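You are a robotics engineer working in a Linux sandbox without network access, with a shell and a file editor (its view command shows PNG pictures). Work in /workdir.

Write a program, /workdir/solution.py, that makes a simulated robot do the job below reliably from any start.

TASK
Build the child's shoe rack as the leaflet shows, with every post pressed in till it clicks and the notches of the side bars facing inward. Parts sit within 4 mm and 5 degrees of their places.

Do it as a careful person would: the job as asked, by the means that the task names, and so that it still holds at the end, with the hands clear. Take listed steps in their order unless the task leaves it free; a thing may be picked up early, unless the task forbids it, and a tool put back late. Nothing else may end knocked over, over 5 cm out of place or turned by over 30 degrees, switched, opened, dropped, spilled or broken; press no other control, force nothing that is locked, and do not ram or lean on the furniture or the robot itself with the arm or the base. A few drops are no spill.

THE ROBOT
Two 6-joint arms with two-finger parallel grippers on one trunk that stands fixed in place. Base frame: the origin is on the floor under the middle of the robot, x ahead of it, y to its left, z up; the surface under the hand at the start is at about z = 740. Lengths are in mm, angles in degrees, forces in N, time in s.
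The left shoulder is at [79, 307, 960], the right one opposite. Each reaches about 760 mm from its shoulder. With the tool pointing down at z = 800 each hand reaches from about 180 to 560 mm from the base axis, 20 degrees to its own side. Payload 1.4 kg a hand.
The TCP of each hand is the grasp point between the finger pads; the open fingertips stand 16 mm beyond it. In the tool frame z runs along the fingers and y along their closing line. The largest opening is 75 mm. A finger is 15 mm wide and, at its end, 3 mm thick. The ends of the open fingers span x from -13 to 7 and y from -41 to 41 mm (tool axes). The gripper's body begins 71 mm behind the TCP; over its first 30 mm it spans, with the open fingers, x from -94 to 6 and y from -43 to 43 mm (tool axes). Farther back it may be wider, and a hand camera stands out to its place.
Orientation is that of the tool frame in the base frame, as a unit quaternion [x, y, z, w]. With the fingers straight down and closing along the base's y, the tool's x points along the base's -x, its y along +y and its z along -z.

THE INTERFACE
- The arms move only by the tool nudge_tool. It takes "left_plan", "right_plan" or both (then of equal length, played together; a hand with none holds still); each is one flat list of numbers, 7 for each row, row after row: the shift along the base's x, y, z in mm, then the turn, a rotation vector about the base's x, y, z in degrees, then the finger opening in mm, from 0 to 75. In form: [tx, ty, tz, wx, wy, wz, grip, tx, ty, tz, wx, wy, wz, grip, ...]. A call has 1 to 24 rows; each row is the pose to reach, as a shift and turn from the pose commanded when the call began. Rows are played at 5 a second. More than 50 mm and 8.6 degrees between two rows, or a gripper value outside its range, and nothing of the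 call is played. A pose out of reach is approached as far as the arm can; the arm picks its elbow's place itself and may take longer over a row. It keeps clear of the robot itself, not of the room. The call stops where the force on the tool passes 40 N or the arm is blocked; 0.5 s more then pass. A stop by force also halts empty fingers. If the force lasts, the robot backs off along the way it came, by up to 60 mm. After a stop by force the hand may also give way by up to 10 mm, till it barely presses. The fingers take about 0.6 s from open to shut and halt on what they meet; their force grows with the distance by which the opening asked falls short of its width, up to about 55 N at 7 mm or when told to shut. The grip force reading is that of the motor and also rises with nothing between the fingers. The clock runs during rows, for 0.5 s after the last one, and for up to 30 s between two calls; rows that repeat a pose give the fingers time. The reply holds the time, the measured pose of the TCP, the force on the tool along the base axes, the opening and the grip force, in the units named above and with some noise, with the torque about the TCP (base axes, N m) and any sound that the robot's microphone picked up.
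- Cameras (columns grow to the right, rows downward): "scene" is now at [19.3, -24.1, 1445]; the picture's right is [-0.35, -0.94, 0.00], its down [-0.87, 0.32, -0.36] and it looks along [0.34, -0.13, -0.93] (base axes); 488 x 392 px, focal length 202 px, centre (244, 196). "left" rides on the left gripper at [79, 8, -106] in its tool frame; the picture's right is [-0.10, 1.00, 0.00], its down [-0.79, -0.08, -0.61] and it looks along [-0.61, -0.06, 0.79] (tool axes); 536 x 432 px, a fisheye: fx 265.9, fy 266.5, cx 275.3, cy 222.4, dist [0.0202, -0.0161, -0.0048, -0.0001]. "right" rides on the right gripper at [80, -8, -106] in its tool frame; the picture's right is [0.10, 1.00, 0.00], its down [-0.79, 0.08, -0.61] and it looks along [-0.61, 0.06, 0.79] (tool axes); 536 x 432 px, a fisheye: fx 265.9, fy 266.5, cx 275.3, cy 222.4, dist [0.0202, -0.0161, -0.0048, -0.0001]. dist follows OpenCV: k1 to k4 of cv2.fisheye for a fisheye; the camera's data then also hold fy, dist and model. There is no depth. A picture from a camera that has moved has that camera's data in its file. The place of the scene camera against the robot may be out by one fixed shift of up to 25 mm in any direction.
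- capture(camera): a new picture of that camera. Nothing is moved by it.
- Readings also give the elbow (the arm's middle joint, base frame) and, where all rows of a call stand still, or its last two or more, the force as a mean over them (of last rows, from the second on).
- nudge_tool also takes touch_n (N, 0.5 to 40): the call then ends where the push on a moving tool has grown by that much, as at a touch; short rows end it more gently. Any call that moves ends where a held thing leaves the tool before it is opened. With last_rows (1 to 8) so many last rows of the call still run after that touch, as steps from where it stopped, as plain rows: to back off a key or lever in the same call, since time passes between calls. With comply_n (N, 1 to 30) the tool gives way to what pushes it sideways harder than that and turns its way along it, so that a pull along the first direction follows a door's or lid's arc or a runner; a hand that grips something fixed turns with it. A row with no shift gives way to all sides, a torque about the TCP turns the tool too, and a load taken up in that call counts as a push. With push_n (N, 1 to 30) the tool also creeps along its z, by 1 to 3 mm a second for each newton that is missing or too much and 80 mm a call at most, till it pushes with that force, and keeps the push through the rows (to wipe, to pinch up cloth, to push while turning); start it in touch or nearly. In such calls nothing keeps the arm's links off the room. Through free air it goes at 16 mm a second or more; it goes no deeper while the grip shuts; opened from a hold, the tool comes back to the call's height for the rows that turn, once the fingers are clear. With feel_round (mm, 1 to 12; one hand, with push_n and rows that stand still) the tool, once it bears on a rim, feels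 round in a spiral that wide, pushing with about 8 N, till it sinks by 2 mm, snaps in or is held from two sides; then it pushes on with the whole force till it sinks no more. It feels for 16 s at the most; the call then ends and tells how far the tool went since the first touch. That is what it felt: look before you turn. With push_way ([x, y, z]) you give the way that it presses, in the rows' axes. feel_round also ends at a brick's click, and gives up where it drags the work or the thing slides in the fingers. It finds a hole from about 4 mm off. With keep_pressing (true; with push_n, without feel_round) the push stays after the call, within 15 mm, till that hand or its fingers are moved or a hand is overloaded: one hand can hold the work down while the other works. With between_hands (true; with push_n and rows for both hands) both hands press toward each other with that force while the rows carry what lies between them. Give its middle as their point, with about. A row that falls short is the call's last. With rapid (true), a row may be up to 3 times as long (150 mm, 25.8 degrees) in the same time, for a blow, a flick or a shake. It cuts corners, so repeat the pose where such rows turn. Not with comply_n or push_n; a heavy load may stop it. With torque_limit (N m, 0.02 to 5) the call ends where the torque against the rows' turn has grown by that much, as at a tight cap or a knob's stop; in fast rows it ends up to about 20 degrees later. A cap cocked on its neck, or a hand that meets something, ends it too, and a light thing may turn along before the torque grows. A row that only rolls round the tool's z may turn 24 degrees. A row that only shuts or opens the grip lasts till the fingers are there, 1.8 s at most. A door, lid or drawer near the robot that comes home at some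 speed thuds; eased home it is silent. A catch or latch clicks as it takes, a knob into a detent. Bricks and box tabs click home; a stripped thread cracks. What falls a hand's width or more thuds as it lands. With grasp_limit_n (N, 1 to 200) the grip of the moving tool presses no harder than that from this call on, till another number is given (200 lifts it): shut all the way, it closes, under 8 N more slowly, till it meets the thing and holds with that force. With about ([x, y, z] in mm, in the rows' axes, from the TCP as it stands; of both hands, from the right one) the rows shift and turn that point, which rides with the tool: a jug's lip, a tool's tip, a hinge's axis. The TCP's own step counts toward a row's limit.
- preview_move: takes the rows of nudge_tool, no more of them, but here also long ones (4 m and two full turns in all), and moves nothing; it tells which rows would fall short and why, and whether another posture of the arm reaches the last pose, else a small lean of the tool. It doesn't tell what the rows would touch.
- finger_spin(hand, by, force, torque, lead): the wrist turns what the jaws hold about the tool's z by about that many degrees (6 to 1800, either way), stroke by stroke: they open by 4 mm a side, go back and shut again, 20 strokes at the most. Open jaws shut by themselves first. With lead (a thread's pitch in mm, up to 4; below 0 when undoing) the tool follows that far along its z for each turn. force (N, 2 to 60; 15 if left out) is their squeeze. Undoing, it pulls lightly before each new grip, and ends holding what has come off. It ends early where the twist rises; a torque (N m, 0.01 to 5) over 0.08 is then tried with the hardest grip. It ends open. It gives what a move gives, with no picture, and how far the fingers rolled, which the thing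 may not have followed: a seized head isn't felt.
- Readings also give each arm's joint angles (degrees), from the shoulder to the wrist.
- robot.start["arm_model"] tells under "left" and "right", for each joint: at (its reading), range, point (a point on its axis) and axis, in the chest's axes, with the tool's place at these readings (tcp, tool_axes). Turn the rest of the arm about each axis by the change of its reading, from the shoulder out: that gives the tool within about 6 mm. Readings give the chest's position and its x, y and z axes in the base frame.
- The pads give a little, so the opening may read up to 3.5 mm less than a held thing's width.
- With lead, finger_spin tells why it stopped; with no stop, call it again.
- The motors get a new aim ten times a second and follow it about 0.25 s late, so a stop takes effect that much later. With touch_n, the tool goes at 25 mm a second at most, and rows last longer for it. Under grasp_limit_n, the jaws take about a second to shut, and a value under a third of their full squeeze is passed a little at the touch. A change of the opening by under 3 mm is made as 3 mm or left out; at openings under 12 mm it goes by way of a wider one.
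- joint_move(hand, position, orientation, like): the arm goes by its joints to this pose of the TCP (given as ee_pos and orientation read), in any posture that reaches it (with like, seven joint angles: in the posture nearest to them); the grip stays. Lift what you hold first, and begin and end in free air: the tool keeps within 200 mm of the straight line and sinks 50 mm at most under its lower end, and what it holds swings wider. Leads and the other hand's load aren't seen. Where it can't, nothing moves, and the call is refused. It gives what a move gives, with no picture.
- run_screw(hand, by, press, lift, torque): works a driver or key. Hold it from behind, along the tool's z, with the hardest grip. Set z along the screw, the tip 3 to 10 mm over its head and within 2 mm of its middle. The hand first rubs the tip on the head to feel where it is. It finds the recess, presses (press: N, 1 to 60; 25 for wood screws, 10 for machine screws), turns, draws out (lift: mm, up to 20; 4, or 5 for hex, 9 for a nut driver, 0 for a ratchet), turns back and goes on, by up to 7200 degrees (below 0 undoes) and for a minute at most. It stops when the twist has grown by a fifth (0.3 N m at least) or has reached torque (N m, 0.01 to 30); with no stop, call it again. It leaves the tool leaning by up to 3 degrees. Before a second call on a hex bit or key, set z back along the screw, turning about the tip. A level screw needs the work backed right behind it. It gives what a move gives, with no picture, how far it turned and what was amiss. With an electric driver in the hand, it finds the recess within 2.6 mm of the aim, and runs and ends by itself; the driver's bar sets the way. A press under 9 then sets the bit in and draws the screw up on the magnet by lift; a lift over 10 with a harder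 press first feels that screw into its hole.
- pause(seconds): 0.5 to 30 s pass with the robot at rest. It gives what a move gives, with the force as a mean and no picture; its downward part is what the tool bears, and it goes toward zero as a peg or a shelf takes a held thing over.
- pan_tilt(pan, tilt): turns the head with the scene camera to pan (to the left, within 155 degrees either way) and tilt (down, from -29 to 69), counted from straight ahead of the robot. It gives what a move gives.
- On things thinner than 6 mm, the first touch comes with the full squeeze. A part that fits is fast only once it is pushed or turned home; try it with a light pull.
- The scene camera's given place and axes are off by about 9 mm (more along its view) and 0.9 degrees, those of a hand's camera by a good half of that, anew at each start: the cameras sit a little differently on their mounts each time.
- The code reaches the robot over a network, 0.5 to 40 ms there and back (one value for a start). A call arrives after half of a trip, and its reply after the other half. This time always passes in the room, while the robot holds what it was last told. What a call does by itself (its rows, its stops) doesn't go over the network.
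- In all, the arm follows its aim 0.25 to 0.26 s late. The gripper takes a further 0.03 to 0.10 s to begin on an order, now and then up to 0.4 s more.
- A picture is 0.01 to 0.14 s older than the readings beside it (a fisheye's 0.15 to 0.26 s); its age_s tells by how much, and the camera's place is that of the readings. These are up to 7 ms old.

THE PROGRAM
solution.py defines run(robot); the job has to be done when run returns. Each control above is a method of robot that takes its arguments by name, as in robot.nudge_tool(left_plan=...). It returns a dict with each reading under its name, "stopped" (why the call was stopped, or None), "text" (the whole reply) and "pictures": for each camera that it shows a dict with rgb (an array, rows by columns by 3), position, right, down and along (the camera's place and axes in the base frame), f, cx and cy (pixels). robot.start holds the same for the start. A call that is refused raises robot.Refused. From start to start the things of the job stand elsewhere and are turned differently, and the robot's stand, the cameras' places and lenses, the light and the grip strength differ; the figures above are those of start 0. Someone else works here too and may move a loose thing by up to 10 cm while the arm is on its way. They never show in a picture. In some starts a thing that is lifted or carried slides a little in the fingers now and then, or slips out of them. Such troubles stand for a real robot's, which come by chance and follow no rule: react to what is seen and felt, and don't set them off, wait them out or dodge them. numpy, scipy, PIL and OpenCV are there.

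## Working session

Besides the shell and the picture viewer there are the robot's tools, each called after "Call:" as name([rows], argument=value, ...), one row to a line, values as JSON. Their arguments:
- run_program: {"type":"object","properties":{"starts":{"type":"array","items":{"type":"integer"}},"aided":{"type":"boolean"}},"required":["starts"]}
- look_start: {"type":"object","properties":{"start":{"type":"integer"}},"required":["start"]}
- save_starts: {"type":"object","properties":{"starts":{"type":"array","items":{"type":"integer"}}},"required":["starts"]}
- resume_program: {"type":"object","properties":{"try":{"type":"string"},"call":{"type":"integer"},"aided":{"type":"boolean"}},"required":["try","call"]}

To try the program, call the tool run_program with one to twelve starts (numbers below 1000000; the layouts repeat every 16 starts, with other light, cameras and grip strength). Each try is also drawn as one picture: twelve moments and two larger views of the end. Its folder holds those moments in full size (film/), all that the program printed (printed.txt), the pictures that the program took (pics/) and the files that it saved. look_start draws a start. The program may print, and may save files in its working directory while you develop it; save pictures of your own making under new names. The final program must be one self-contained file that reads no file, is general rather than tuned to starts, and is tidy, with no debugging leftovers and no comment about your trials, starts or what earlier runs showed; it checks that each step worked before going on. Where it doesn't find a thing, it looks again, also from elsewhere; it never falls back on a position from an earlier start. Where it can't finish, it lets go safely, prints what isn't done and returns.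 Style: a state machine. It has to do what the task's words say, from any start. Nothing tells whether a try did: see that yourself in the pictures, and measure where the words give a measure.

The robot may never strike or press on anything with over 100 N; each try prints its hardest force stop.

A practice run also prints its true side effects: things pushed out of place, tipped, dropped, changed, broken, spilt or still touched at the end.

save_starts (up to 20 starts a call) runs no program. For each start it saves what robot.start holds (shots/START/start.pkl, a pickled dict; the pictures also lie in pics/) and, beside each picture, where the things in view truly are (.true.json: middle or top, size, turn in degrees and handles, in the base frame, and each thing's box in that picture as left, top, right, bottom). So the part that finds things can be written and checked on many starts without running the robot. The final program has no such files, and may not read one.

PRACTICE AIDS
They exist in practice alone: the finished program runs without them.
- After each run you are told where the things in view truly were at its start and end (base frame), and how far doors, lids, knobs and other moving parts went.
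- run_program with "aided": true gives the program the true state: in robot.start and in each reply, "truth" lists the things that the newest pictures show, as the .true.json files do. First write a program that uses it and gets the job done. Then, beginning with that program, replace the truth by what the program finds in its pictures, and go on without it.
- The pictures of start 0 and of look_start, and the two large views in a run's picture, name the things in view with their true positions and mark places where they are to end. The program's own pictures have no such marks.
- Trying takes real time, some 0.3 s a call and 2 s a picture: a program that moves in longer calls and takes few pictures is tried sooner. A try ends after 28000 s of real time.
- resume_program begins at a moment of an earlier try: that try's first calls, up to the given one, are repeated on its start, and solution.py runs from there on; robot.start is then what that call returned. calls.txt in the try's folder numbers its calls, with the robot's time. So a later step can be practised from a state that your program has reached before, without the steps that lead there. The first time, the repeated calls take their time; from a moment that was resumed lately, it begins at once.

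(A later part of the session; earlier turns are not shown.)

View /workdir/v/a.png

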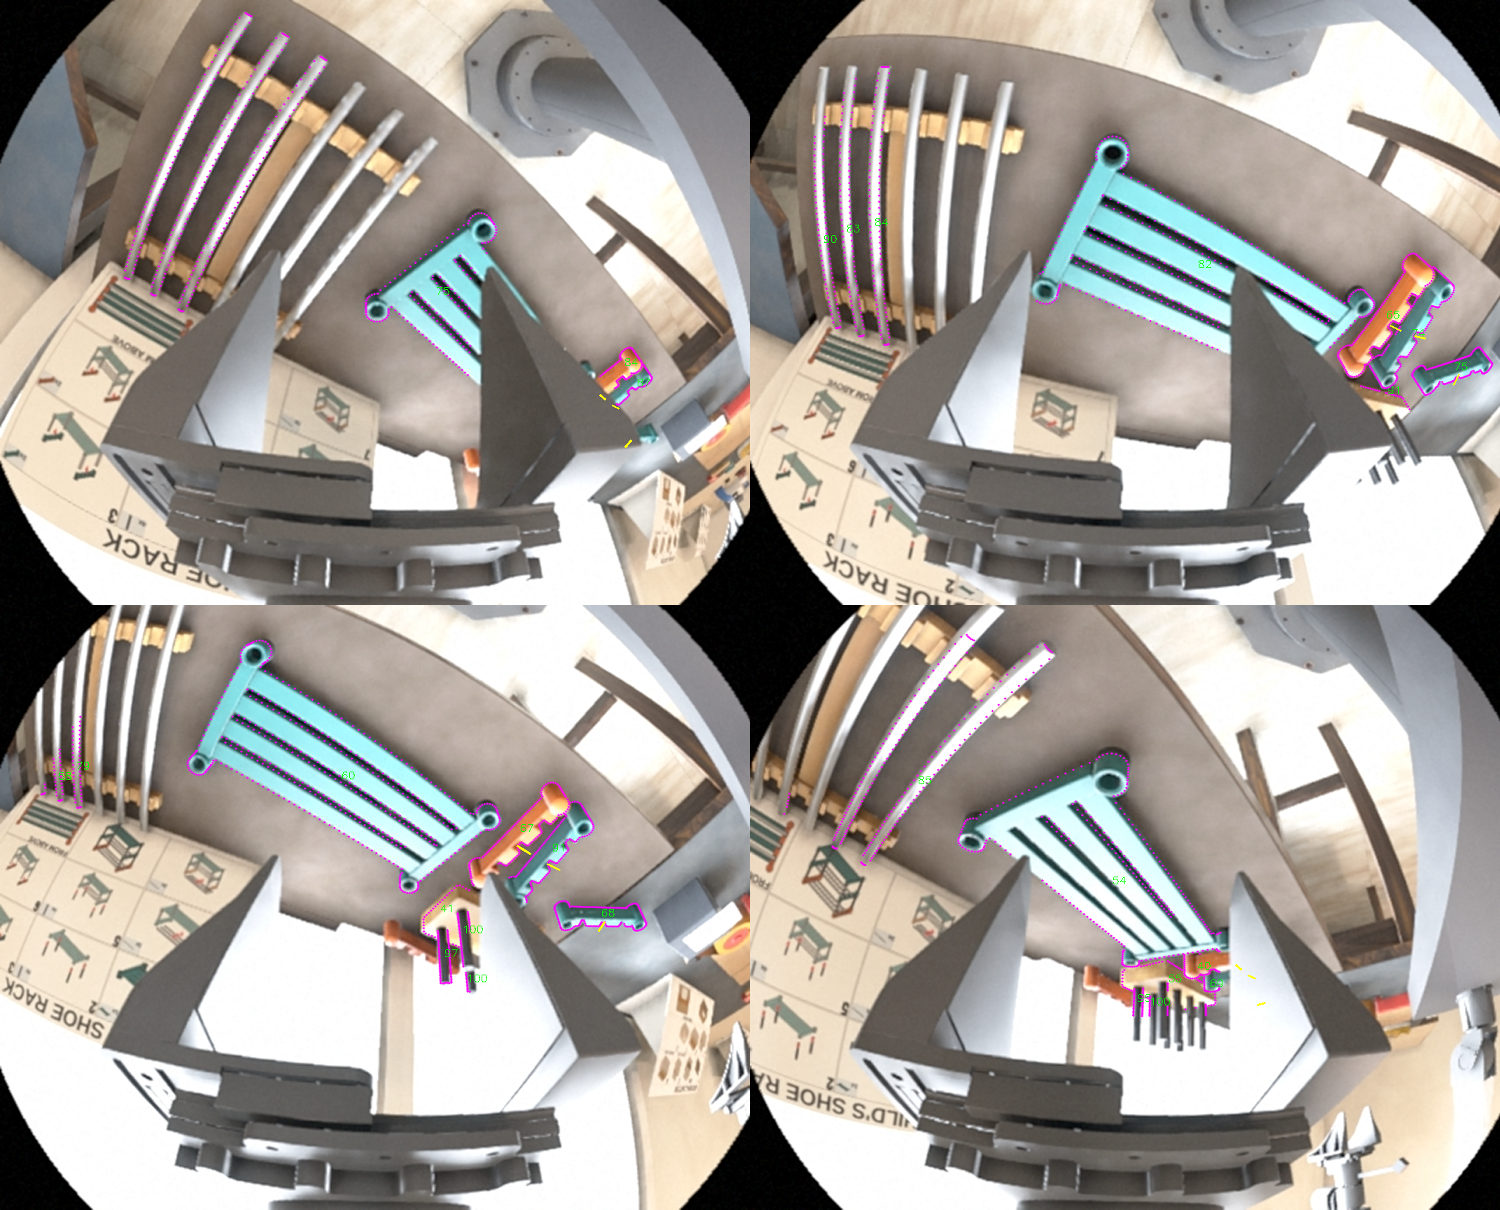

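```bash
cd /workdir/dev; cat > t25.py <<'E'
from common import *
import t21
keep={}
orig=Sight.discover
def disc(self,view,kinds,d):
    orig(self,view,kinds,d); keep.setdefault('v',[]).append((view,self.belief.camera(view.name).copy())); keep['b']=self.belief
Sight.discover=disc
t21.run(0,False); b=keep['b']; r=max(b.of(RAIL),key=lambda t:t.pose[1,3] if t.pose is not None else -1e9); c=r.pose[:3,3]-[0,100,0]; print(c)
ims=[]
for i,z in((10,752),(16,752),(13,752),(15,752)):
    v,C=keep['v'][i]; xs=np.arange(-180,180,.5); ys=np.arange(-150,150,.5)
    G=np.stack(np.meshgrid(xs+c[0],ys+c[1],[z],indexing='ij'),-1)[:,:,0]; im=sample(v.rgb,v.pixels(apply(inv(C),G)))
    im=np.ascontiguousarray((255*(im/255)**.7)[:,:,::-1].astype(np.uint8))
    for x in range(-160,161,20): cv2.line(im,(0,2*x+360),(12,2*x+360),(0,255,0),1); cv2.putText(im,str(x),(14,2*x+364),0,.4,(0,255,0))
    for y in range(-140,141,20): cv2.line(im,(2*y+300,0),(2*y+300,12),(0,255,0),1); cv2.putText(im,str(y),(2*y+288,24),0,.35,(0,255,0))
    print(C[:3,3]-c); ims.append(im)
mont(ims[:2]+ims[3:],'../v/a.png',3,.9)
E
python t25.py
```

```text
[ 325.85 -459.88  757.68]
[-147.7   201.02  304.67]
[-47.79 -55.39 283.32]
[-80.21  41.96 210.64]
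[-154.5    78.66  199.33]
```

View /workdir/v/a.png

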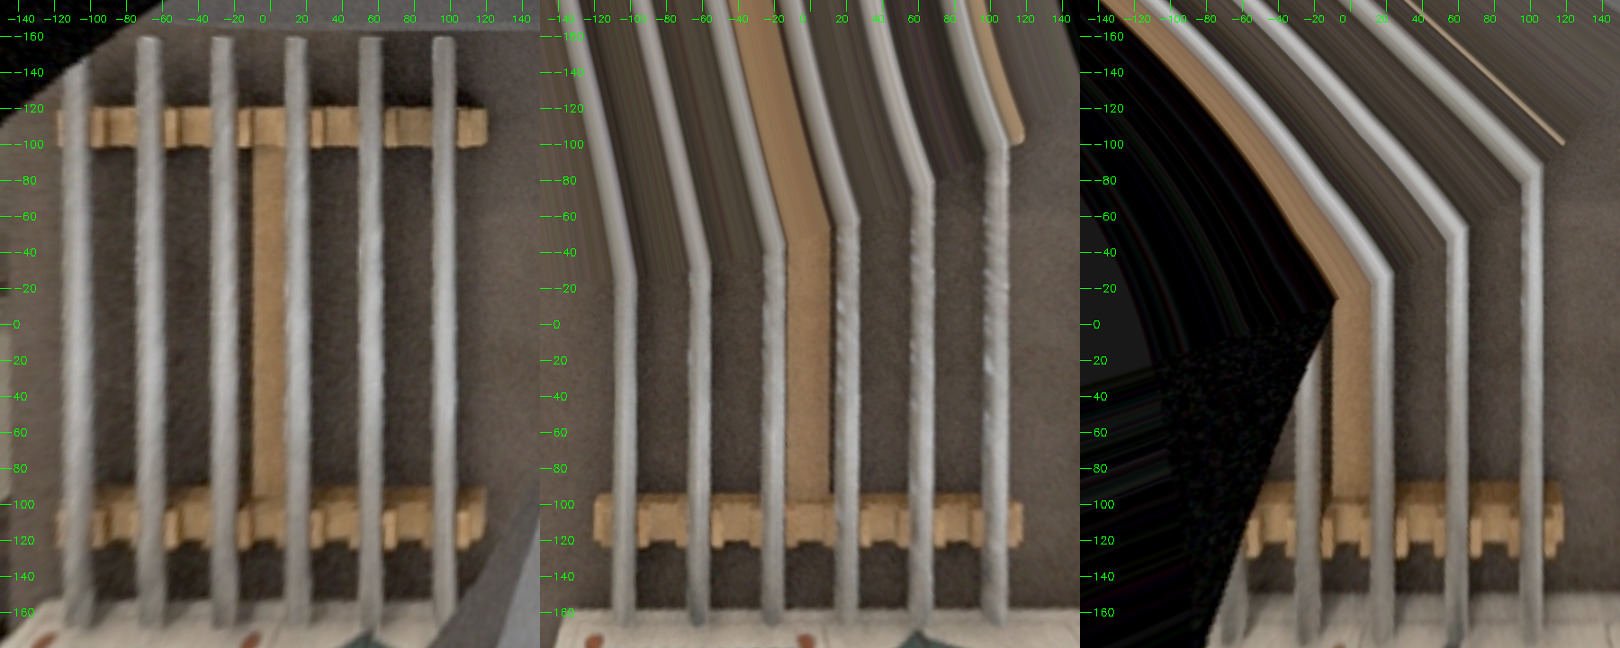

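```bash
cd /workdir; python - <<'E'
p='src/b_shapes.py'; s=open(p).read()
s=s.replace('''BLOCK_HOLES = [(x, y) for x in (-25, 25) for y in (-75, -25, 25, 75)]
''','''GROOVES = np.arange(-100, 101, 40)
''')
s=s.replace('''        self.balls = np.array([np.r_[p, self.breadth / 2] for p in np.linspace(*self.ends, int(self.length / 16))])
''','''        self.balls = np.array([np.r_[p, self.breadth / 2] for p in np.linspace(*self.ends, int(self.length / 16))])
        self.footprint = np.array(footprint or [(0, 0, self.length / 2, self.breadth / 2)])
''')
s=s.replace('''    """A kind of thing: its shape and colour, its long axis, and the ways in which it can lie on the table."""

    def __init__(self, name, shape, colour, axis, rests, width=0.0, weight=0.0):''','''    """A kind of thing: its shape and colour, its long axis, and the ways in which it can lie on the table.

    Its footprint is made of rectangles (x, y, half length, half breadth).
    """

    def __init__(self, name, shape, colour, axis, rests, width=0.0, weight=0.0, footprint=None):''')
s=s.replace('''def bar_rests(height):''','''def holder_shape():
    boxes = [(x - 10, x + 10, -120, 120, 0, 12) for x in (-110, 110)] + [(-100, 100, -10, 10, 0, 4)]
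    boxes += [(x - 10, x + 10, y - 2.5, y + 2.5, 12, 20) for x in (-110, 110) for y in np.r_[GROOVES - 9, GROOVES + 9]]
    return Shape(boxes, step=7)


def bar_rests(height):''')
s=s.replace('''POST = Kind(''','''HOLDER = Kind("rail holder", holder_shape(), "wood", "x", [np.eye(4)],
              footprint=[(-110, 0, 10, 120), (110, 0, 10, 120), (0, 0, 100, 10)])
POST = Kind(''')
s=s.replace('[at(0, 0, 14) @ turn("y", 90)]','[at(0, 0, 6) @ turn("y", 90)]')
s=s.replace('''KIT = [SHELF, BLOCK] + [POST] * 8 + [MIDDLE_BAR] * 2 + [TOP_BAR] * 2 + [RAIL] * 6
''','''KIT = [SHELF, BLOCK, HOLDER] + [POST] * 8 + [MIDDLE_BAR] * 2 + [TOP_BAR] * 2 + [RAIL] * 6
STORES = {BLOCK: (POST, [at(x, y, POST_MIDDLE) for x in (-25, 25) for y in (-75, -25, 25, 75)], spread([0.4, 0.4, 0.3], 0.6)),
          HOLDER: (RAIL, [at(0, y, 18) @ turn("y", 90) for y in GROOVES], spread([0.2, 0.5, 2], 0.1))}
''')
open(p,'w').write(s)
p='src/c_belief.py'; s=open(p).read()
i=s.index("def spread("); j=s.index("class Thing:")
moved=s[i:j]; s=s[:i]+s[j:]
s=s.replace("self.shelf, self.block = self.things[:2]","self.shelf = self.things[0]")
open(p,'w').write(s)
p='src/a_geometry.py'; s=open(p).read()
s=s.replace("def aligned(a, b):",moved+"def aligned(a, b):")
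open(p,'w').write(s)
p='src/d_sight.py'; s=open(p).read()
old=s[s.index("        offsets = np.arange(-int((kind.length"):s.index("            inner, ring =")]
new='''        offsets = np.arange(-int(kind.shape.ball[3] / cell) - 6, 1) * cell
        offsets = np.stack(np.meshgrid(*[np.r_[offsets, -offsets[-2::-1]]] * 2, indexing="ij"), -1)
        headings, responses = np.arange(0, 180, 2 if kind is RAIL else 5), []
        for angle in headings:
            plan = offsets @ turn("z", angle)[:2, :2]
            beyond = np.min([(np.abs(plan - box[:2]) - box[2:]).max(2) for box in kind.footprint], 0)
'''
s=s.replace(old,new)
old=s[s.index("    def stock("):s.index("    def taken(")]
new='''    def stock(self, view, store):
        """Fills the post block or the rail holder; where the picture doesn't show the parts, it was something else."""
        belief, (kind, slots, doubt), shares = self.belief, STORES[store.kind], []
        for part, slot in zip(belief.of(kind), slots):
            belief.put(part, store.pose @ slot, doubt, store)
        for part in belief.of(kind):
            X = inv(belief.camera(view.name)) @ part.pose
            fit = self.fit(view, kind, X, spread(1, 0.3), self.surroundings(view, part))
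            shares += [fit.share] if fit else []
        if len(shares) < 4 or np.median(shares) < 0.6:
            for thing in belief.group(store):
                belief.lose(thing)
        return store.pose is not None

'''
s=s.replace(old,new)
s=s.replace("if kind is not BLOCK or self.stock(view, thing):","if kind not in STORES or self.stock(view, thing):")
s=s.replace("least = 0.5 if kind is SHELF else 0.65","least = 0.65 if kind.width else 0.5")
s=s.replace("height = 4 if kind.round else 0.2","height = 2 if kind.round else 0.2")
open(p,'w').write(s)
p='dev/t21.py'; s=open(p).read()
s=s.replace("BLOCK,RAIL]","BLOCK,HOLDER]").replace("t.kind is not POST","not t.kind.round")
open(p,'w').write(s)
E
cd dev; python t21.py | grep -v 'post \[\|side bar'; python t21.py 9 8 9 10 16 >/dev/null
```

```text
0 s new [('shel', 359, -114, 740, 772)]
1 l new [('post', 439, 181, 740, 405), ('midd', 234, 135, 739, 371), ('top ', 239, 199, 739, 361), ('top ', 276, 77, 739, 388)]
9 r new [('rail', 323, -464, 740, 364)]
0 found 20 misses []
    bottom shelf [ 3 -1  0]
    rack rail [ 2 -1  0] [ 2 -1  0] [ 2 -1  0] [11 -2  0] [11 -2  0] [11 -2  0]
0 s new [('shel', 461, -73, 739, 842)]
1 l new [('midd', 424, 208, 740, 402), ('midd', 457, 391, 739, 410), ('top ', 423, 151, 740, 420)]
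8 l new [('post', 586, 240, 740, 384)]
9 r new [('rail', 472, -417, 739, 396)]
3 found 20 misses []
    bottom shelf [ 0 -4  0]
    rack rail [-3 -7  0] [-4 -7  0] [-5 -7  0] [-6 -8  0] [-6 -8  0] [-7 -8  0]
0 s new [('shel', 435, 6, 740, 808)]
1 l new [('post', 547, 341, 740, 448), ('midd', 340, 296, 739, 375), ('top ', 375, 366, 739, 378), ('top ', 340, 247, 739, 385)]
8 l new [('midd', 438, 491, 739, 333)]
9 r new [('rail', 416, -320, 740, 376)]
9 found 21 misses []
    bottom shelf [3 9 0]
    rack rail [9 8 0] [9 8 0] [10  8  0] [10  7  0] [8 7 0] [10  7  0]
0 s new [('shel', 442, 10, 740, 797)]
1 l new [('post', 532, 334, 740, 441), ('midd', 356, 333, 739, 376), ('top ', 367, 394, 739, 378), ('top ', 375, 217, 739, 405)]
8 l new [('midd', 612, 372, 739, 406)]
9 r new [('rail', 422, -318, 739, 389)]
14 found 21 misses [1]
    bottom shelf [4 9 0]
    rack rail [10  7  0] [11  7  0] [10  7  0] [11  7  0] [12  6  0] [20  7  0]
```

View /workdir/v/a.png

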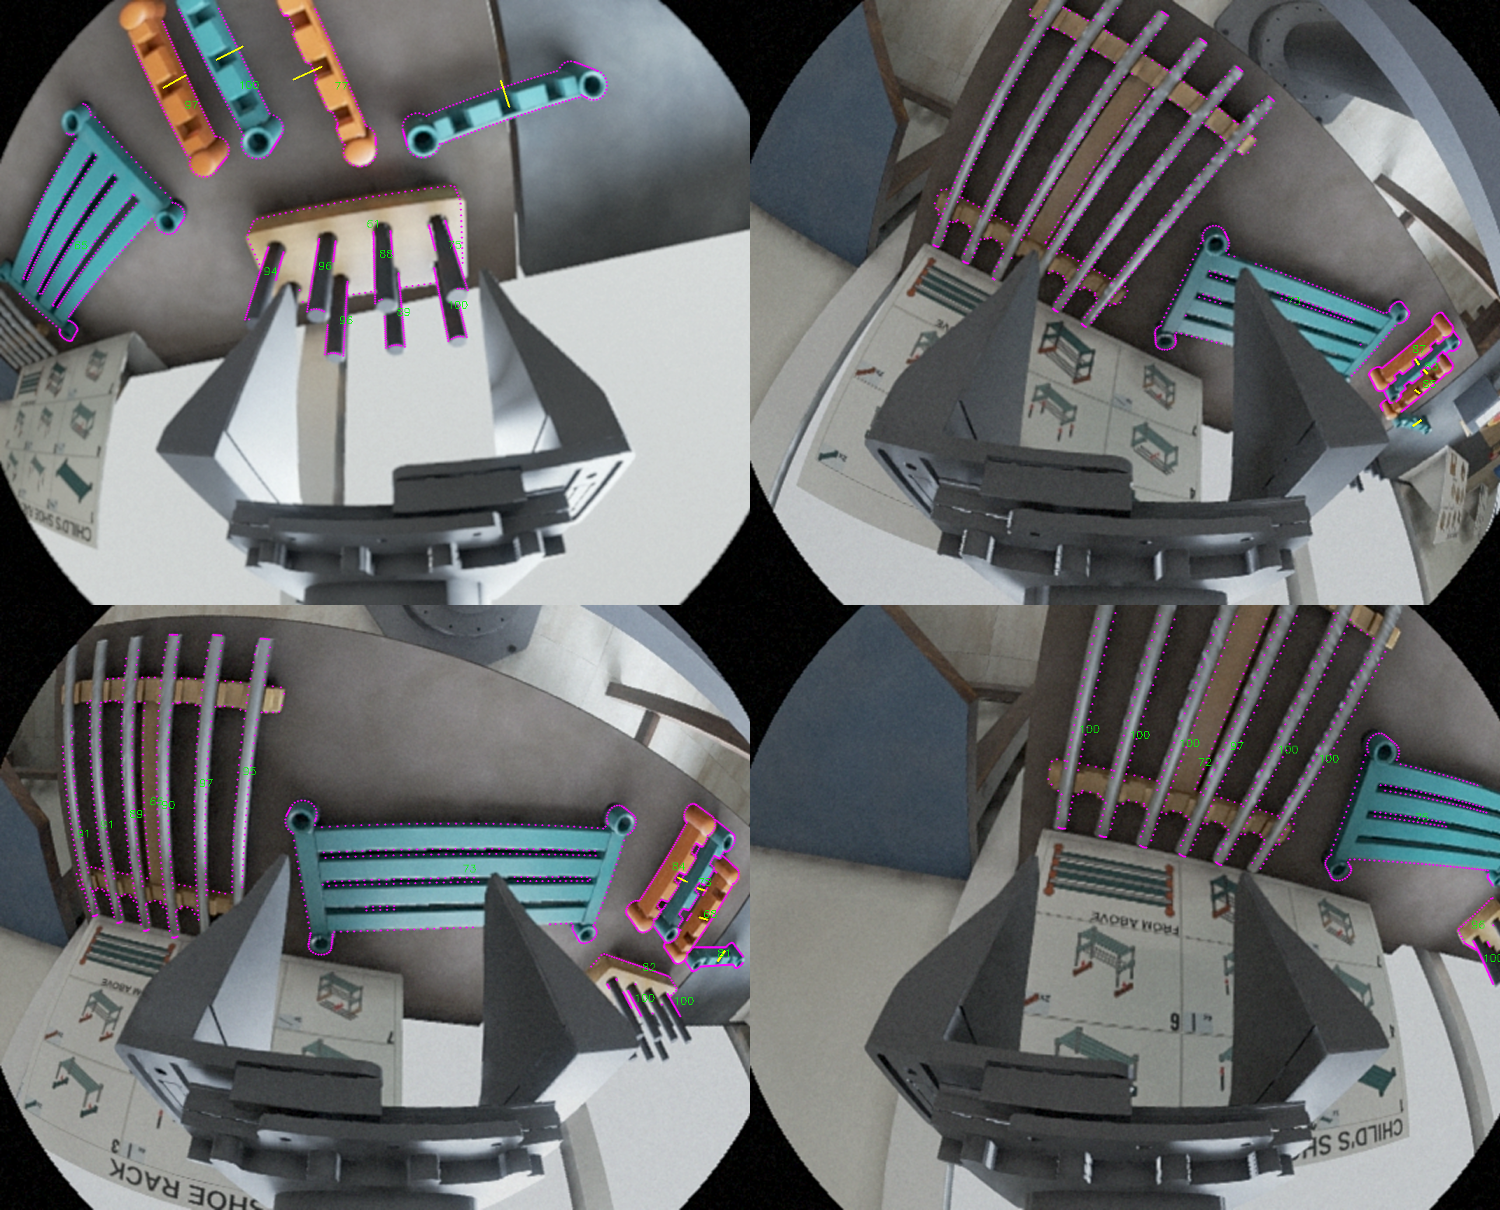

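```bash
cd /workdir; sed -i 's/spread(\[0.2, 0.5, 2\], 0.1)/spread([0.2, 0.5, 0.5], 0.1)/' src/b_shapes.py; cd dev; sed -i "s/elif k is BLOCK: c='x' if abs(p\[0\])==45 else 'y'; c+=' z%d'%p\[2\]/elif k is BLOCK: c='x' if abs(p[0])==45 else 'y'; c+=' z%d'%p[2] if p[2] in(0,30) else ' vert'\n                elif k is HOLDER: c='strip' if abs(p[1])==10 and abs(p[0])<100 else 'cheek' if p[2]>12 else 'cross z%d'%p[2] if p[2] in(0,12) else 'vert'/" t22.py; sed -i 's/verbose=False/False/; s/in(0,3,9)/in(0,3,9,14)/' t22.py; python t22.py | grep -v "bar'\|shelf"
```

```text
('post', 'end cap') 264 found 0.96 [-0.65 -0.36 -0.08  0.24  0.55]
('post', 'side') 2611 found 0.98 [-1.25 -0.7  -0.33 -0.09  0.33]
('post block', 'x vert') 26 found 1.00 [1.39 1.78 2.47 2.95 3.73]
('post block', 'x z0') 93 found 1.00 [1.23 1.39 1.48 1.62 1.94]
('post block', 'x z30') 32 found 1.00 [1.53 1.67 1.7  1.78 1.93]
('post block', 'y z30') 57 found 0.98 [2.23 3.25 3.53 3.85 4.06]
('rail', 'end cap') 40 found 1.00 [-0.43 -0.15  0.05  0.3   0.69]
('rail', 'end far') 97 found 0.61 [-0.21 -0.08  0.07  0.31  0.48]
('rail', 'side') 2749 found 0.99 [-0.79 -0.15  0.27  0.62  0.86]
('rail holder', 'cheek') 114 found 0.93 [-1.86 -1.25 -0.54 -0.03  1.83]
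('rail holder', 'cross z0') 98 found 0.94 [-0.75 -0.49 -0.34 -0.18 -0.06]
('rail holder', 'cross z12') 112 found 0.96 [-0.68 -0.35  0.01  0.38  2.82]
('rail holder', 'strip') 79 found 1.00 [-0.13 -0.03  0.07  0.21  0.64]
('rail holder', 'vert') 17 found 1.00 [-1.22 -0.97 -0.48 -0.08  0.27]
```

```bash
cd /workdir; sed -i 's/(-45, 45, -97, 97, 0, 30)/(-46.3, 46.3, -100, 100, 0, 30)/; s/Rod(8, 118, 7.55)/Rod(8, 118, 7.3)/; s/Rod(6, 320, 5.2)/Rod(6, 320, 5.4)/' src/b_shapes.py; df -h /workdir /tmp | cat; head -12 runs/010_start4/calls.txt | cut -c1-150; tail -3 runs/012_start0/calls.txt | cut -c1-150; ls runs/012_start0 runs/012_start0/pics | head -20; grep -h -i "heard\|blocked\|stopp" runs/0*/printed.txt | cut -c1-330 | sort | uniq -c | sort -rn | head -8; python - <<'E'
import pickle,numpy as np
st=pickle.load(open('/workdir/shots/0/start.pkl','rb')); print(st.keys()); print(st['arm_model']['left']['range'])
L=pickle.load(open('/workdir/runs/012_start0/log.pkl','rb')); r=[e for e in L if e['kind']=='move'][3]['r']; print(r.keys()); print(r['text'])
for s in range(16):
    st=pickle.load(open(f'/workdir/shots/{s}/start.pkl','rb')); print(np.round(st['left_ee_pos']),np.round(st['right_ee_pos']),st['head pan, tilt'],end=' | ')
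E
```

```text
Filesystem      Size  Used Avail Use% Mounted on
/dev/vda        252G  1.8G   80G   3% /
/dev/vda        252G  1.8G   80G   3% /
1 2.1 s nudge_tool
2 5.8 s nudge_tool
3 5.8 s capture
4 7.1 s nudge_tool
5 8.0 s nudge_tool
6 8.8 s nudge_tool
7 9.6 s nudge_tool
8 10.3 s nudge_tool
9 11.0 s nudge_tool
10 11.7 s nudge_tool
11 11.7 s capture
12 13.5 s nudge_tool
90 171.4 s nudge_tool
91 172.3 s nudge_tool
92 175.2 s nudge_tool
runs/012_start0:
calls.txt
film
film.png
log.pkl
pics
printed.txt
solution.py
start.pkl

runs/012_start0/pics:
000_left.json
000_left.png
000_right.json
000_right.png
000_scene.json
000_scene.png
003_scene.json
003_scene.png
005_left.json
      1 ilc7 ['stops so far: 3, the hardest at 47 N', 'stopped in row 7 (left hand): the force on the tool passed its limit at 42 N (the readings are from after the stop); the commanded pose is now the measured one']
      1 ilc3 ['stops so far: 2, the hardest at 47 N', 'stopped in row 8 (left hand): the force on the tool passed its limit at 47 N (the readings are from after the stop); the commanded pose is now the measured one']
      1 go ['stops so far: 4, the hardest at 47 N', 'stopped in row 2 (left hand): the force on the tool passed its limit at 41 N (the readings are from after the stop); the commanded pose is now the measured one']
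      1 go ['stops so far: 1, the hardest at 40 N', 'stopped in row 7 (left hand): the force on the tool passed its limit at 40 N (the readings are from after the stop); the commanded pose is now the measured one']
      1 dict_keys(['stopped', 'text', 'taken', 'truth', 'pictures']) taken
      1 dict_keys(['stopped', 'text', 't', 'left_ee_pos', 'left_orientation', 'left_contact_force', 'left_ft_torque', 'left_grip_width', 'left_grasp_force', 'left_joint angles', 'left_elbow', 'right_ee_pos', 'right_orientation', 'right_contact_force', 'right_ft_torque', 'right_grip_width', 'right_grasp_force', 'right_joint angles', 'rig
      1 50 press l p [543.07 107.4  848.01] e [-0.1  10.53  6.56 13.    1.36 -0.59] F [-0.6, 0.3, 4.5] [1.18, -0.61, 25.1] g 13.1 54.9 stopped in row 5 (left hand): the arm was blocked; the commanded pose is now the measured one ['stops so far: 1', 'stopped in row 5 (left hand): the arm was blocked; the commanded pose is now the measure
      1 44 press l p [541.19 108.75 844.83] e [ 0.05  5.61  3.3   6.26  0.96 -0.25] F [1.5, -1.9, 14.8] [1.62, -1.43, 14.79] g 13.1 55.5  ['heard: snap']
dict_keys(['stopped', 'text', 't', 'left_ee_pos', 'left_orientation', 'left_contact_force', 'left_ft_torque', 'left_grip_width', 'left_grasp_force', 'left_joint angles', 'left_elbow', 'right_ee_pos', 'right_orientation', 'right_contact_force', 'right_ft_torque', 'right_grip_width', 'right_grasp_force', 'right_joint angles', 'right_elbow', 'chest position', 'chest axes', 'head pan, tilt', 'pictures', 'arm_model'])
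[[-148.0, 173.0], [-88.0, 118.0], [0.0, 0.0], [2.0, 175.0], [-88.0, 88.0], [2.0, 178.0], [-118.0, 118.0]]
dict_keys(['stopped', 'text', 't', 'left_ee_pos', 'left_orientation', 'left_contact_force', 'left_mean force', 'left_ft_torque', 'left_grip_width', 'left_grasp_force', 'left_joint angles', 'left_elbow', 'right_ee_pos', 'right_orientation', 'right_contact_force', 'right_mean force', 'right_ft_torque', 'right_grip_width', 'right_grasp_force', 'right_joint angles', 'right_elbow', "left joints allow a turn about the tool's z of", 'chest position', 'chest axes', 'head pan, tilt', 'truth'])
t: 9.7
left_ee_pos: [251.4, 3.0, 958.7]
left_orientation: [0.09, 0.996, -0.001, -0.005]
left_contact_force: [-2.3, 4.6, -2.0]
left_mean force: [-3.41, 4.36, -1.3]
left_ft_torque: [0.07, 0.03, -0.06]
left_grip_width: 75.0
left_grasp_force: 0.0
left_joint angles: [52.1, 25.5, 0.0, 78.2, 76.6, 89.4, 41.8]
left_elbow: [141.9, 194.1, 1197.9]
right_ee_pos: [299.4, -471.7, 1016.7]
right_orientation: [0.303, 0.95, -0.029, 0.076]
right_contact_force: [-3.4, 2.3, -3.1]
right_mean force: [-3.0, 2.64, -2.97]
right_ft_torque: [0.01, -0.07, -0.03]
right_grip_width: 75.0
right_grasp_force: 0.1
right_joint angles: [-35.4, 6.6, 0.0, 88.4, 75.8, 90.5, 0.0]
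right_elbow: [100.9, -329.0, 1222.1]
left joints allow a turn about the tool's z of: [170.0, -70.0]
chest position: [-0.0, 0.1, 959.9]
chest axes: [[1.0, 0.0, 0.0], [0.0, 1.0, 0.0], [0.0, 0.0, 1.0]]
head pan, tilt: [-20.3, 68.8]
[296. 400. 998.] [ 312. -242.  960.] [-20.3, 68.8] | [ 223.  507. 1008.] [268. -58. 961.] [17.4, 61.9] | [246. 482. 977.] [319. -95. 962.] [8.9, 64.0] | [281. 433. 959.] [ 300. -151. 1000.] [-4.8, 48.6] | [270. 447. 959.] [ 355. -180.  961.] [2.6, 58.2] | [284. 425. 958.] [ 314. -246.  960.] [-0.9, 63.9] | [ 239.  484. 1026.] [ 319. -102.  962.] [10.7, 62.5] | [350. 181. 962.] [ 305. -134.  961.] [2.7, 62.3] | [253. 470. 955.] [ 305. -133.  961.] [6.7, 60.7] | [252. 468. 958.] [ 305. -132.  999.] [-6.0, 56.2] | [281. 431. 958.] [ 295. -166. 1026.] [-10.3, 65.3] | [ 271.  455. 1010.] [ 311. -123.  962.] [-1.6, 59.2] | [305. 137. 962.] [ 315. -104.  963.] [6.3, 66.4] | [268. 452. 958.] [ 304. -144.  961.] [-3.1, 58.1] | [253. 473. 958.] [ 318. -106.  961.] [-3.1, 61.5] | [260. 465. 957.] [ 314. -113.  962.] [8.0, 63.1] | 
```

```bash
cd /workdir; cat > src/e_room.py <<'E'
# ---------------------------------------------------------------- keeping clear

class Room:
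    """What the arms must keep clear of, and ways round it."""

    FAR, ENOUGH = 45.0, 18.0

    def __init__(self, belief):
        self.belief = belief
        self.window, self.leaflet, self.leaflet_end = 560.0, 500.0, 0.0
        self.low = self.high = None
        self.random = np.random.default_rng(1)

    def take_stock(self):
        """Only the part of the table on which the kit lies is taken to be free of other things."""
        points = np.vstack([apply(t.pose, t.kind.shape.points)[:, :2] for t in self.belief.known() if not t.hand]
                           + ([] if self.low is None else [[self.low, self.high]]))
        self.low, self.high = points.min(0), points.max(0)

    def walls(self, P):
        """Distance from the table, the window, the leaflet, the robot's trunk and whatever else may stand about."""
        x, y, height = P[..., 0], P[..., 1], P[..., 2] - TABLE
        leaflet = np.maximum(self.leaflet + height * (self.window - self.leaflet) / 260 - x, y - self.leaflet_end)
        gaps = [height, self.window - x, leaflet, np.hypot(x, y) - 70, np.maximum(x - 150, np.abs(height - 172) - 22)]
        if self.low is None:
            gaps.append(height - 135)
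        else:
            beyond = np.maximum(y - self.high[1], self.low[1] - y)
            gaps += [np.maximum(28 - beyond, height - 70), np.maximum(150 - beyond, height - 215)]
        if self.belief.shelf.pose is None:
            gaps.append(np.maximum(np.abs(y) - 350, height - 270 * any(t.built for t in self.belief.things)))
        return np.min(gaps, 0)

    def distance(self, balls, ignore=()):
        """Distance of each ball from the room and from the things that no hand holds, up to FAR."""
        flat = balls.reshape(-1, 4)
        centres, radii = flat[:, :3], flat[:, 3]
        gaps = self.walls(centres)
        low = np.flatnonzero(centres[:, 2] - radii < TABLE + 270 + self.FAR)
        lows, highs = (centres[low] + k * (radii[low, None] + self.FAR) for k in (-1, 1))
        for thing in self.belief.known():
            if thing not in ignore and not thing.hand:
                corners = apply(thing.pose, thing.kind.shape.corners)
                near = low[np.all((highs > corners.min(0)) & (lows < corners.max(0)), 1)]
                if len(near):
                    gaps[near] = np.minimum(gaps[near], thing.kind.solid.distance(apply(inv(thing.pose), centres[near])))
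        return np.minimum(gaps - radii, self.FAR).reshape(balls.shape[:-1])

    def body(self, hand, q, opening, load=None):
        """The balls of an arm and of its load, each grown by the room that it is to be given."""
        kin = self.belief.kin[hand]
        balls, room = arm_balls(kin, q, opening)
        balls[..., 3] += room
        if load:
            balls = np.concatenate([moved_balls(kin.forward(q) @ load.pose, load.kind.balls), balls], -2)
        return balls

    def clearance(self, hand, q, opening, load=None, ignore=(), alone=False):
        """The least distance of the arm from anything, for an array of postures."""
        balls = self.body(hand, q, opening, load)
        gaps = self.distance(balls[..., :-UPPER_ARM, :], ignore).min(-1)
        gaps = np.minimum(gaps, ball_gaps(balls[..., :-LINK_BALLS, :], balls[..., -3:, :]) + 20)
        if not alone:
            belief, other = self.belief, OTHER[hand]
            load = belief.held(other)
            others = self.body(other, belief.angles(other), belief.opening[other], None if load in ignore else load)
            gaps = np.minimum(gaps, ball_gaps(balls, others))
        return gaps

    def route(self, hand, goal, opening):
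        """Postures that lead from where the arm is to the goal, clear of everything; None if there are none."""
        kin, start, load = self.belief.kin[hand], self.belief.angles(hand), self.belief.held(hand)
        ends = self.clearance(hand, np.array([start, goal]), opening, load)

        def slack(vias):
            corners = np.array([start, *vias, goal])
            if kin.margin(corners[1:-1]).min(initial=90) < 3:
                return -99
            along = np.r_[0, np.cumsum(norm(np.diff(corners, axis=0) * [1.5, 1.5, 1, 0.7, 0.7, 0.6]) / DEG + 1e-3)]
            steps = np.linspace(0, along[-1], int(along[-1] / 1.8) + 2)
            q = np.stack([np.interp(steps, along, column) for column in corners.T], -1)
            needed = np.minimum(np.minimum(ends[0] + 0.7 * steps, ends[1] + 0.7 * steps[::-1]) - 3, self.ENOUGH)
            return np.min(self.clearance(hand, q, opening, load) - needed)

        def raised(q, rise, back):
            T = kin.forward(q)
            return kin.inverse(shifted(T, rise * UP + back * unit((kin.points[0] - T[:3, 3]) * [1, 1, 0])))

        def candidates():
            yield []
            for rise, back in ((50, 0), (100, 20), (160, 50), (230, 90)):
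                top = max(kin.forward(start)[2, 3], kin.forward(goal)[2, 3]) + rise - 50
                vias = [raised(q, max(rise / 2, top - kin.forward(q)[2, 3]), back) for q in (start, goal)]
                yield from (vias[:1], vias[1:], vias)
            for _ in range(80):
                vias = [raised(q, self.random.uniform(0, 220), self.random.uniform(-30, 150)) for q in (start, goal)]
                hub = (start + goal) / 2 + self.random.normal(0, 20 * DEG, 6)
                hub[1:3] = self.random.uniform([-15, 70], [30, 110]) * DEG
                yield vias if self.random.random() < 0.4 else [vias[0], hub, vias[1]]

        best = -self.ENOUGH / 2, None
        for vias in candidates():
            best = max(best, (slack(vias), vias), key=lambda pair: pair[0])
            if best[0] >= 0:
                break
        return best[1]
E
cat > src/f_arm.py <<'E'
# ---------------------------------------------------------------- driving an arm

class Arm:
    """One soft arm. Each joint stops short of its aim by a band of friction, and each call blurs the aim a little.

    A small Kalman filter keeps track of the aim's error (a twist), the bands' widths and their middles.
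    """

    STIFFNESS = np.array([80, 80, 80, 10, 10, 10]) * 1000.0
    FRICTION = np.array([0.3, 0.45, 1.05, 1.3, 1.0, 0.75]) * DEG
    PLAY_TAKEN = np.array([0.15, 0.6, 0.5, 0.6, 0.5, 0.4]) * DEG
    LEAST_RUN = np.array([0.4, 0.8, 0.8, 1, 1, 1]) * DEG
    RUN_UP = 18.0

    def __init__(self, robot, hand, belief, arms):
        self.robot, self.hand, self.belief, self.arms = robot, hand, belief, arms
        self.kin = belief.kin[hand]
        self.friction, self.middle = self.FRICTION.copy(), np.zeros(6)
        self.P = np.diag(np.r_[np.zeros(6), 0.25 * self.FRICTION, 0.12 * self.FRICTION] ** 2)
        self.sides, self.opening, self.clicks = np.ones(6), WIDE, 0
        self.read(robot.start)
        self.restart()
        belief.moved(hand, self.q, np.zeros(6), self.width)

    def read(self, reply):
        """Takes the joint angles, sharpened by the finer reading of the tool's pose."""
        q = np.array(reply[self.hand + "_joint angles"])[JOINTS] * DEG
        T = pose(Rotation.from_quat(reply[self.hand + "_orientation"]).as_matrix(), reply[self.hand + "_ee_pos"])
        weights = np.array([10, 10, 10, 1000, 1000, 1000.0])
        A = self.kin.jacobian(q, T[:3, 3]) * weights[:, None]
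        miss = weights * between(self.kin.forward(q), T)
        self.q = q + np.linalg.solve(A.T @ A + np.eye(6) / (0.03 * DEG) ** 2, A.T @ miss)
        self.width = reply[self.hand + "_grip_width"]

    def restart(self):
        """After a stop, and at the start, the arm aims at about where it is."""
        self.aim = self.q.copy()
        self.P[:6, :6] += spread(6, 1.5)

    # From the wanted readings to the aims.

    def band(self, q):
        return self.friction + np.eye(6)[1] * 0.085 * DEG * abs(self.kin.weight_torque(q)[1])

    def bend(self, q, point, force):
        """How far the joints give when the tool exerts a force at a point."""
        return force @ self.kin.jacobian(q, point)[:3] / self.STIFFNESS

    def rest(self, q):
        """The aim that keeps the joints at q in the middle of their bands."""
        load = self.belief.held(self.hand)
        if not load:
            return q + self.middle
        return q + self.middle + self.bend(q, (self.kin.forward(q) @ load.pose)[:3, 3], load.kind.weight * UP)

    def aim_for(self, q, sides):
        return self.rest(q) + sides * self.band(q)

    def reading_for(self, q, sides):
        """The readings at which the joints truly stand at q."""
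        if not np.isfinite(q).all():
            raise Trouble("a pose is out of reach")
        return q - self.belief.joint_error(self.hand, q, sides)

    def direction(self, start, end):
        """The side toward which each joint goes; one that hardly moves keeps its side."""
        return np.where(np.abs(end - start) > 0.12 * DEG, np.sign(end - start), self.sides)

    # Playing them.

    def play(self, aims, blur=None):
        """Moves through the aims. With blur, how exactly a joint ends at its band's edge, the filter learns from it."""
        rows, last, began = [], self.aim, self.q
        for aim in aims:
            step = between(self.kin.forward(last), self.kin.forward(aim))
            count = int(max(norm(step[:3]) / 38, norm(step[3:]) / DEG / 6.5, np.abs(aim - last).max() / DEG / 7)) + 1
            rows += [last + (aim - last) * (i + 1) / count for i in range(count)]
            last = aim
        for i in range(0, len(rows), 24):
            self.send(rows[i:i + 24])
        if blur:
            self.learn(began, rows, blur)
        self.belief.moved(self.hand, self.q, self.lean(), self.width)

    def lean(self):
        return np.clip((self.aim - self.rest(self.q)) / self.PLAY_TAKEN, -1, 1)

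    def send(self, rows):
        here = self.kin.forward(self.aim)
        plan = [np.r_[between(here, T) / [1, 1, 1, DEG, DEG, DEG], self.opening] for T in self.kin.forward(np.array(rows))]
        try:
            reply = self.robot.nudge_tool(**{self.hand + "_plan": np.ravel(plan).tolist()})
        except self.robot.Refused as refusal:
            raise Trouble(f"a move was refused: {refusal}") from refusal
        self.aim = rows[-1]
        self.P[:6, :6] += spread(0.35, 0.08)
        self.clicks += sum(len(re.findall("snap|click", line)) for line in reply["text"].splitlines() if "heard" in line)
        for arm in self.arms.values():
            arm.read(reply)
            if reply["stopped"]:
                arm.restart()
            self.belief.moved(arm.hand, arm.q, self.belief.lean[arm.hand], arm.width)
        if reply["stopped"]:
            raise Trouble(reply["stopped"])

    def learn(self, q, rows, blur):
        """Compares how far the joints lag behind their aim with what was expected."""
        band, offset, run = self.band(self.q), self.rest(self.q) - self.q, np.zeros(6)
        for aim in rows:
            step = np.clip(q, aim - offset - band, aim - offset + band) - q
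            q, run = q + step, np.where(step * run < 0, 0, run) + step
        lag = self.aim - offset - self.q
        driven = (np.abs(run) > 0.25 * DEG) & ((self.aim - offset - q) * np.sign(run) > 0.9 * band)
        sides = np.where(driven, np.sign(run), np.sign(lag) * (np.abs(lag) > band))
        surprise = np.where(sides != 0, lag - sides * band, 0)
        T = self.kin.forward(self.q)
        J = self.kin.jacobian(self.q, T[:3, 3])
        J = np.linalg.inv(np.vstack([J[:3], T[:3, :3].T @ J[3:]]))
        if np.abs(surprise).max() > 1.5 * DEG:
            self.P[:6, :6] += spread(15, 4)
        H = np.hstack([-J, np.diag(sides), np.eye(6)])
        noise = J @ spread(0.45, 0.05) @ J.T + np.diag(np.where(sides != 0, blur * self.FRICTION, 10 * DEG) ** 2)
        gain = self.P @ H.T @ np.linalg.inv(H @ self.P @ H.T + noise)
        step = gain @ surprise
        self.P -= gain @ H @ self.P
        self.P[6:, 6:] += np.diag(np.tile(0.015 * self.FRICTION, 2) ** 2)
        self.aim = self.aim + J @ step[:6]
        self.friction, self.middle = self.friction + step[6:12], self.middle + step[12:]

    # Kinds of move.

    def leg(self, start, goal):
        """Aims for a quick move from one true posture to another."""
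        self.sides = self.direction(start, goal)
        first, last = (self.aim_for(self.reading_for(q, self.sides), self.sides) for q in (start, goal))
        return [first + 0.1 * (last - first), last, last]

    def legs(self, postures):
        postures = [self.belief.angles(self.hand), *postures]
        return [aim for start, goal in zip(postures, postures[1:]) for aim in self.leg(start, goal)]

    def travel(self, postures):
        aims = self.legs(postures)
        self.play(aims + aims[-1:], 0.3)

    def settle(self, T, way, vias=()):
        """Comes to rest exactly at T: each joint makes its last run from a known side, as for going on along the way."""
        goal, before = self.kin.inverse(np.array([T, shifted(T, -self.RUN_UP * way)]))
        sides = self.direction(before, goal)
        lead = sides * np.maximum(np.abs(np.nan_to_num(goal - before)), self.LEAST_RUN)
        end = self.reading_for(goal, sides)
        aims = self.legs([*vias, goal - lead])[:-2]
        aims += [self.aim_for(end - lead, self.sides)] * 2
        self.sides = sides
        self.play(aims + [self.aim_for(end - k * lead, sides) for k in (2 / 3, 1 / 3, 0, 0, 0)], 0.08)

    def glide(self, T, way, length, step=8.0, blur=None):
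        """Goes in a straight line along the way, for the given length, to T."""
        left = np.linspace(length, 0, int(length / step) + 2)
        postures = self.kin.inverse(np.array([shifted(T, -d * way) for d in left]))
        sides = self.sides = self.direction(postures[0], postures[-1])
        aims = []
        for q in postures[1:]:
            q = self.reading_for(q, sides)
            aims.append(np.where((q - self.q) * sides > 0.03 * DEG, self.aim_for(q, sides), self.aim_for(self.q, 0.6 * sides)))
        self.play(aims + aims[-1:], blur)

    def withdraw(self, way, length):
        """Backs off in a straight line, as far as the arm reaches."""
        here = self.belief.tool(self.hand)
        while length > 10 and self.kin.margin(self.kin.inverse(shifted(here, length * way))) < 1:
            length -= 10
        self.glide(shifted(here, length * way), way, length, 12, 0.3)

    def press(self, q, point, force):
        """Pushes straight down at a point, from the readings q at which the push is nil."""
        bend, band = self.bend(q, point, -force * UP), self.band(q)
        aim = q + self.middle + bend + np.clip(2 * bend / band, -1, 1) * band
        self.play([self.aim + k * (aim - self.aim) for k in (0.25, 0.5, 0.75, 1, 1, 1)])

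    def relax(self, q):
        aim = q + self.middle
        self.play([self.aim + k * (aim - self.aim) for k in (1 / 3, 2 / 3, 1, 1)])

    def grip(self, opening):
        self.opening = opening
        self.play([self.aim] * 2)
E
python - <<'E'
p='/workdir/src/a_geometry.py'; s=open(p).read()
s=s.replace("import itertools\n","import itertools\nimport re\n").replace("from scipy.spatial import ConvexHull\n","")
open(p,'w').write(s)
p='/workdir/src/b_shapes.py'; s=open(p).read()
s=s.replace('''        self.ball = np.r_[self.low + self.high, norm(self.high - self.low)] / 2
''','''        self.ball = np.r_[self.low + self.high, norm(self.high - self.low)] / 2
        self.corners = np.array(list(itertools.product(*zip(self.low, self.high))))
''')
s=s.replace('''        self.footprint = np.array(''','''        self.solid = solid or shape
        self.footprint = np.array(''').replace("weight=0.0, footprint=None):","weight=0.0, footprint=None, solid=None):")
s=s.replace("    Its footprint is made of rectangles (x, y, half length, half breadth).\n","    Its footprint is made of rectangles (x, y, half length, half breadth); its solid is a plainer shape to keep clear of.\n")
s=s.replace('''(0, 0, 100, 10)])''','''(0, 0, 100, 10)],
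              solid=Shape([(-120, -100, -120, 120, 0, 20), (100, 120, -120, 120, 0, 20), (-100, 100, -10, 10, 0, 4)]))''')
s=s.replace("LINK_BALLS = 13\n",'''def ball_gaps(a, b):
    """The least gap between two sets of balls."""
    squares = np.sum(a[..., None, :3] ** 2, -1) + np.sum(b[..., None, :, :3] ** 2, -1)
    squares = squares - 2 * a[..., :3] @ np.swapaxes(b[..., :3], -1, -2)
    return (np.sqrt(np.maximum(squares, 0)) - a[..., 3:] - b[..., None, :, 3]).min((-2, -1))


LINK_BALLS, UPPER_ARM = 13, 7
''')
open(p,'w').write(s)
E
cd dev; cat > t26.py <<'E'
from common import *
import glob
# the arms as seen by the other arm's and the scene camera, with the model's balls
ims=[]
for s in(7,12):
    st=pickle.load(open(f'../shots/{s}/start.pkl','rb')); b=Belief(st); sg=Sight(b)
    for h in HANDS: b.moved(h,np.array(st[h+'_joint angles'])[JOINTS]*DEG,np.zeros(6),75)
    for c in('left','right'):
        v=sg.view(c,st['pictures'][c]); img=cv2.resize((255*(v.rgb/255)**.7)[:,:,::-1].astype(np.uint8),None,fx=1.5,fy=1.5,interpolation=cv2.INTER_CUBIC)
        for h in HANDS:
          for x in moved_balls(inv(b.camera(c)),b.arm(h))[48:(60 if h==c else 70)]:
            P=apply(aligned(UP,unit(x[:3])),RING*x[3])+x[:3]; cv2.polylines(img,[(v.pixels(P)*1.5).astype(np.int32)],True,(0,255,0),1)
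        ims.append(img)
mont(ims[2:],'../v/a.png',2,1)
E
python t26.py
```

```text
(no output)
```

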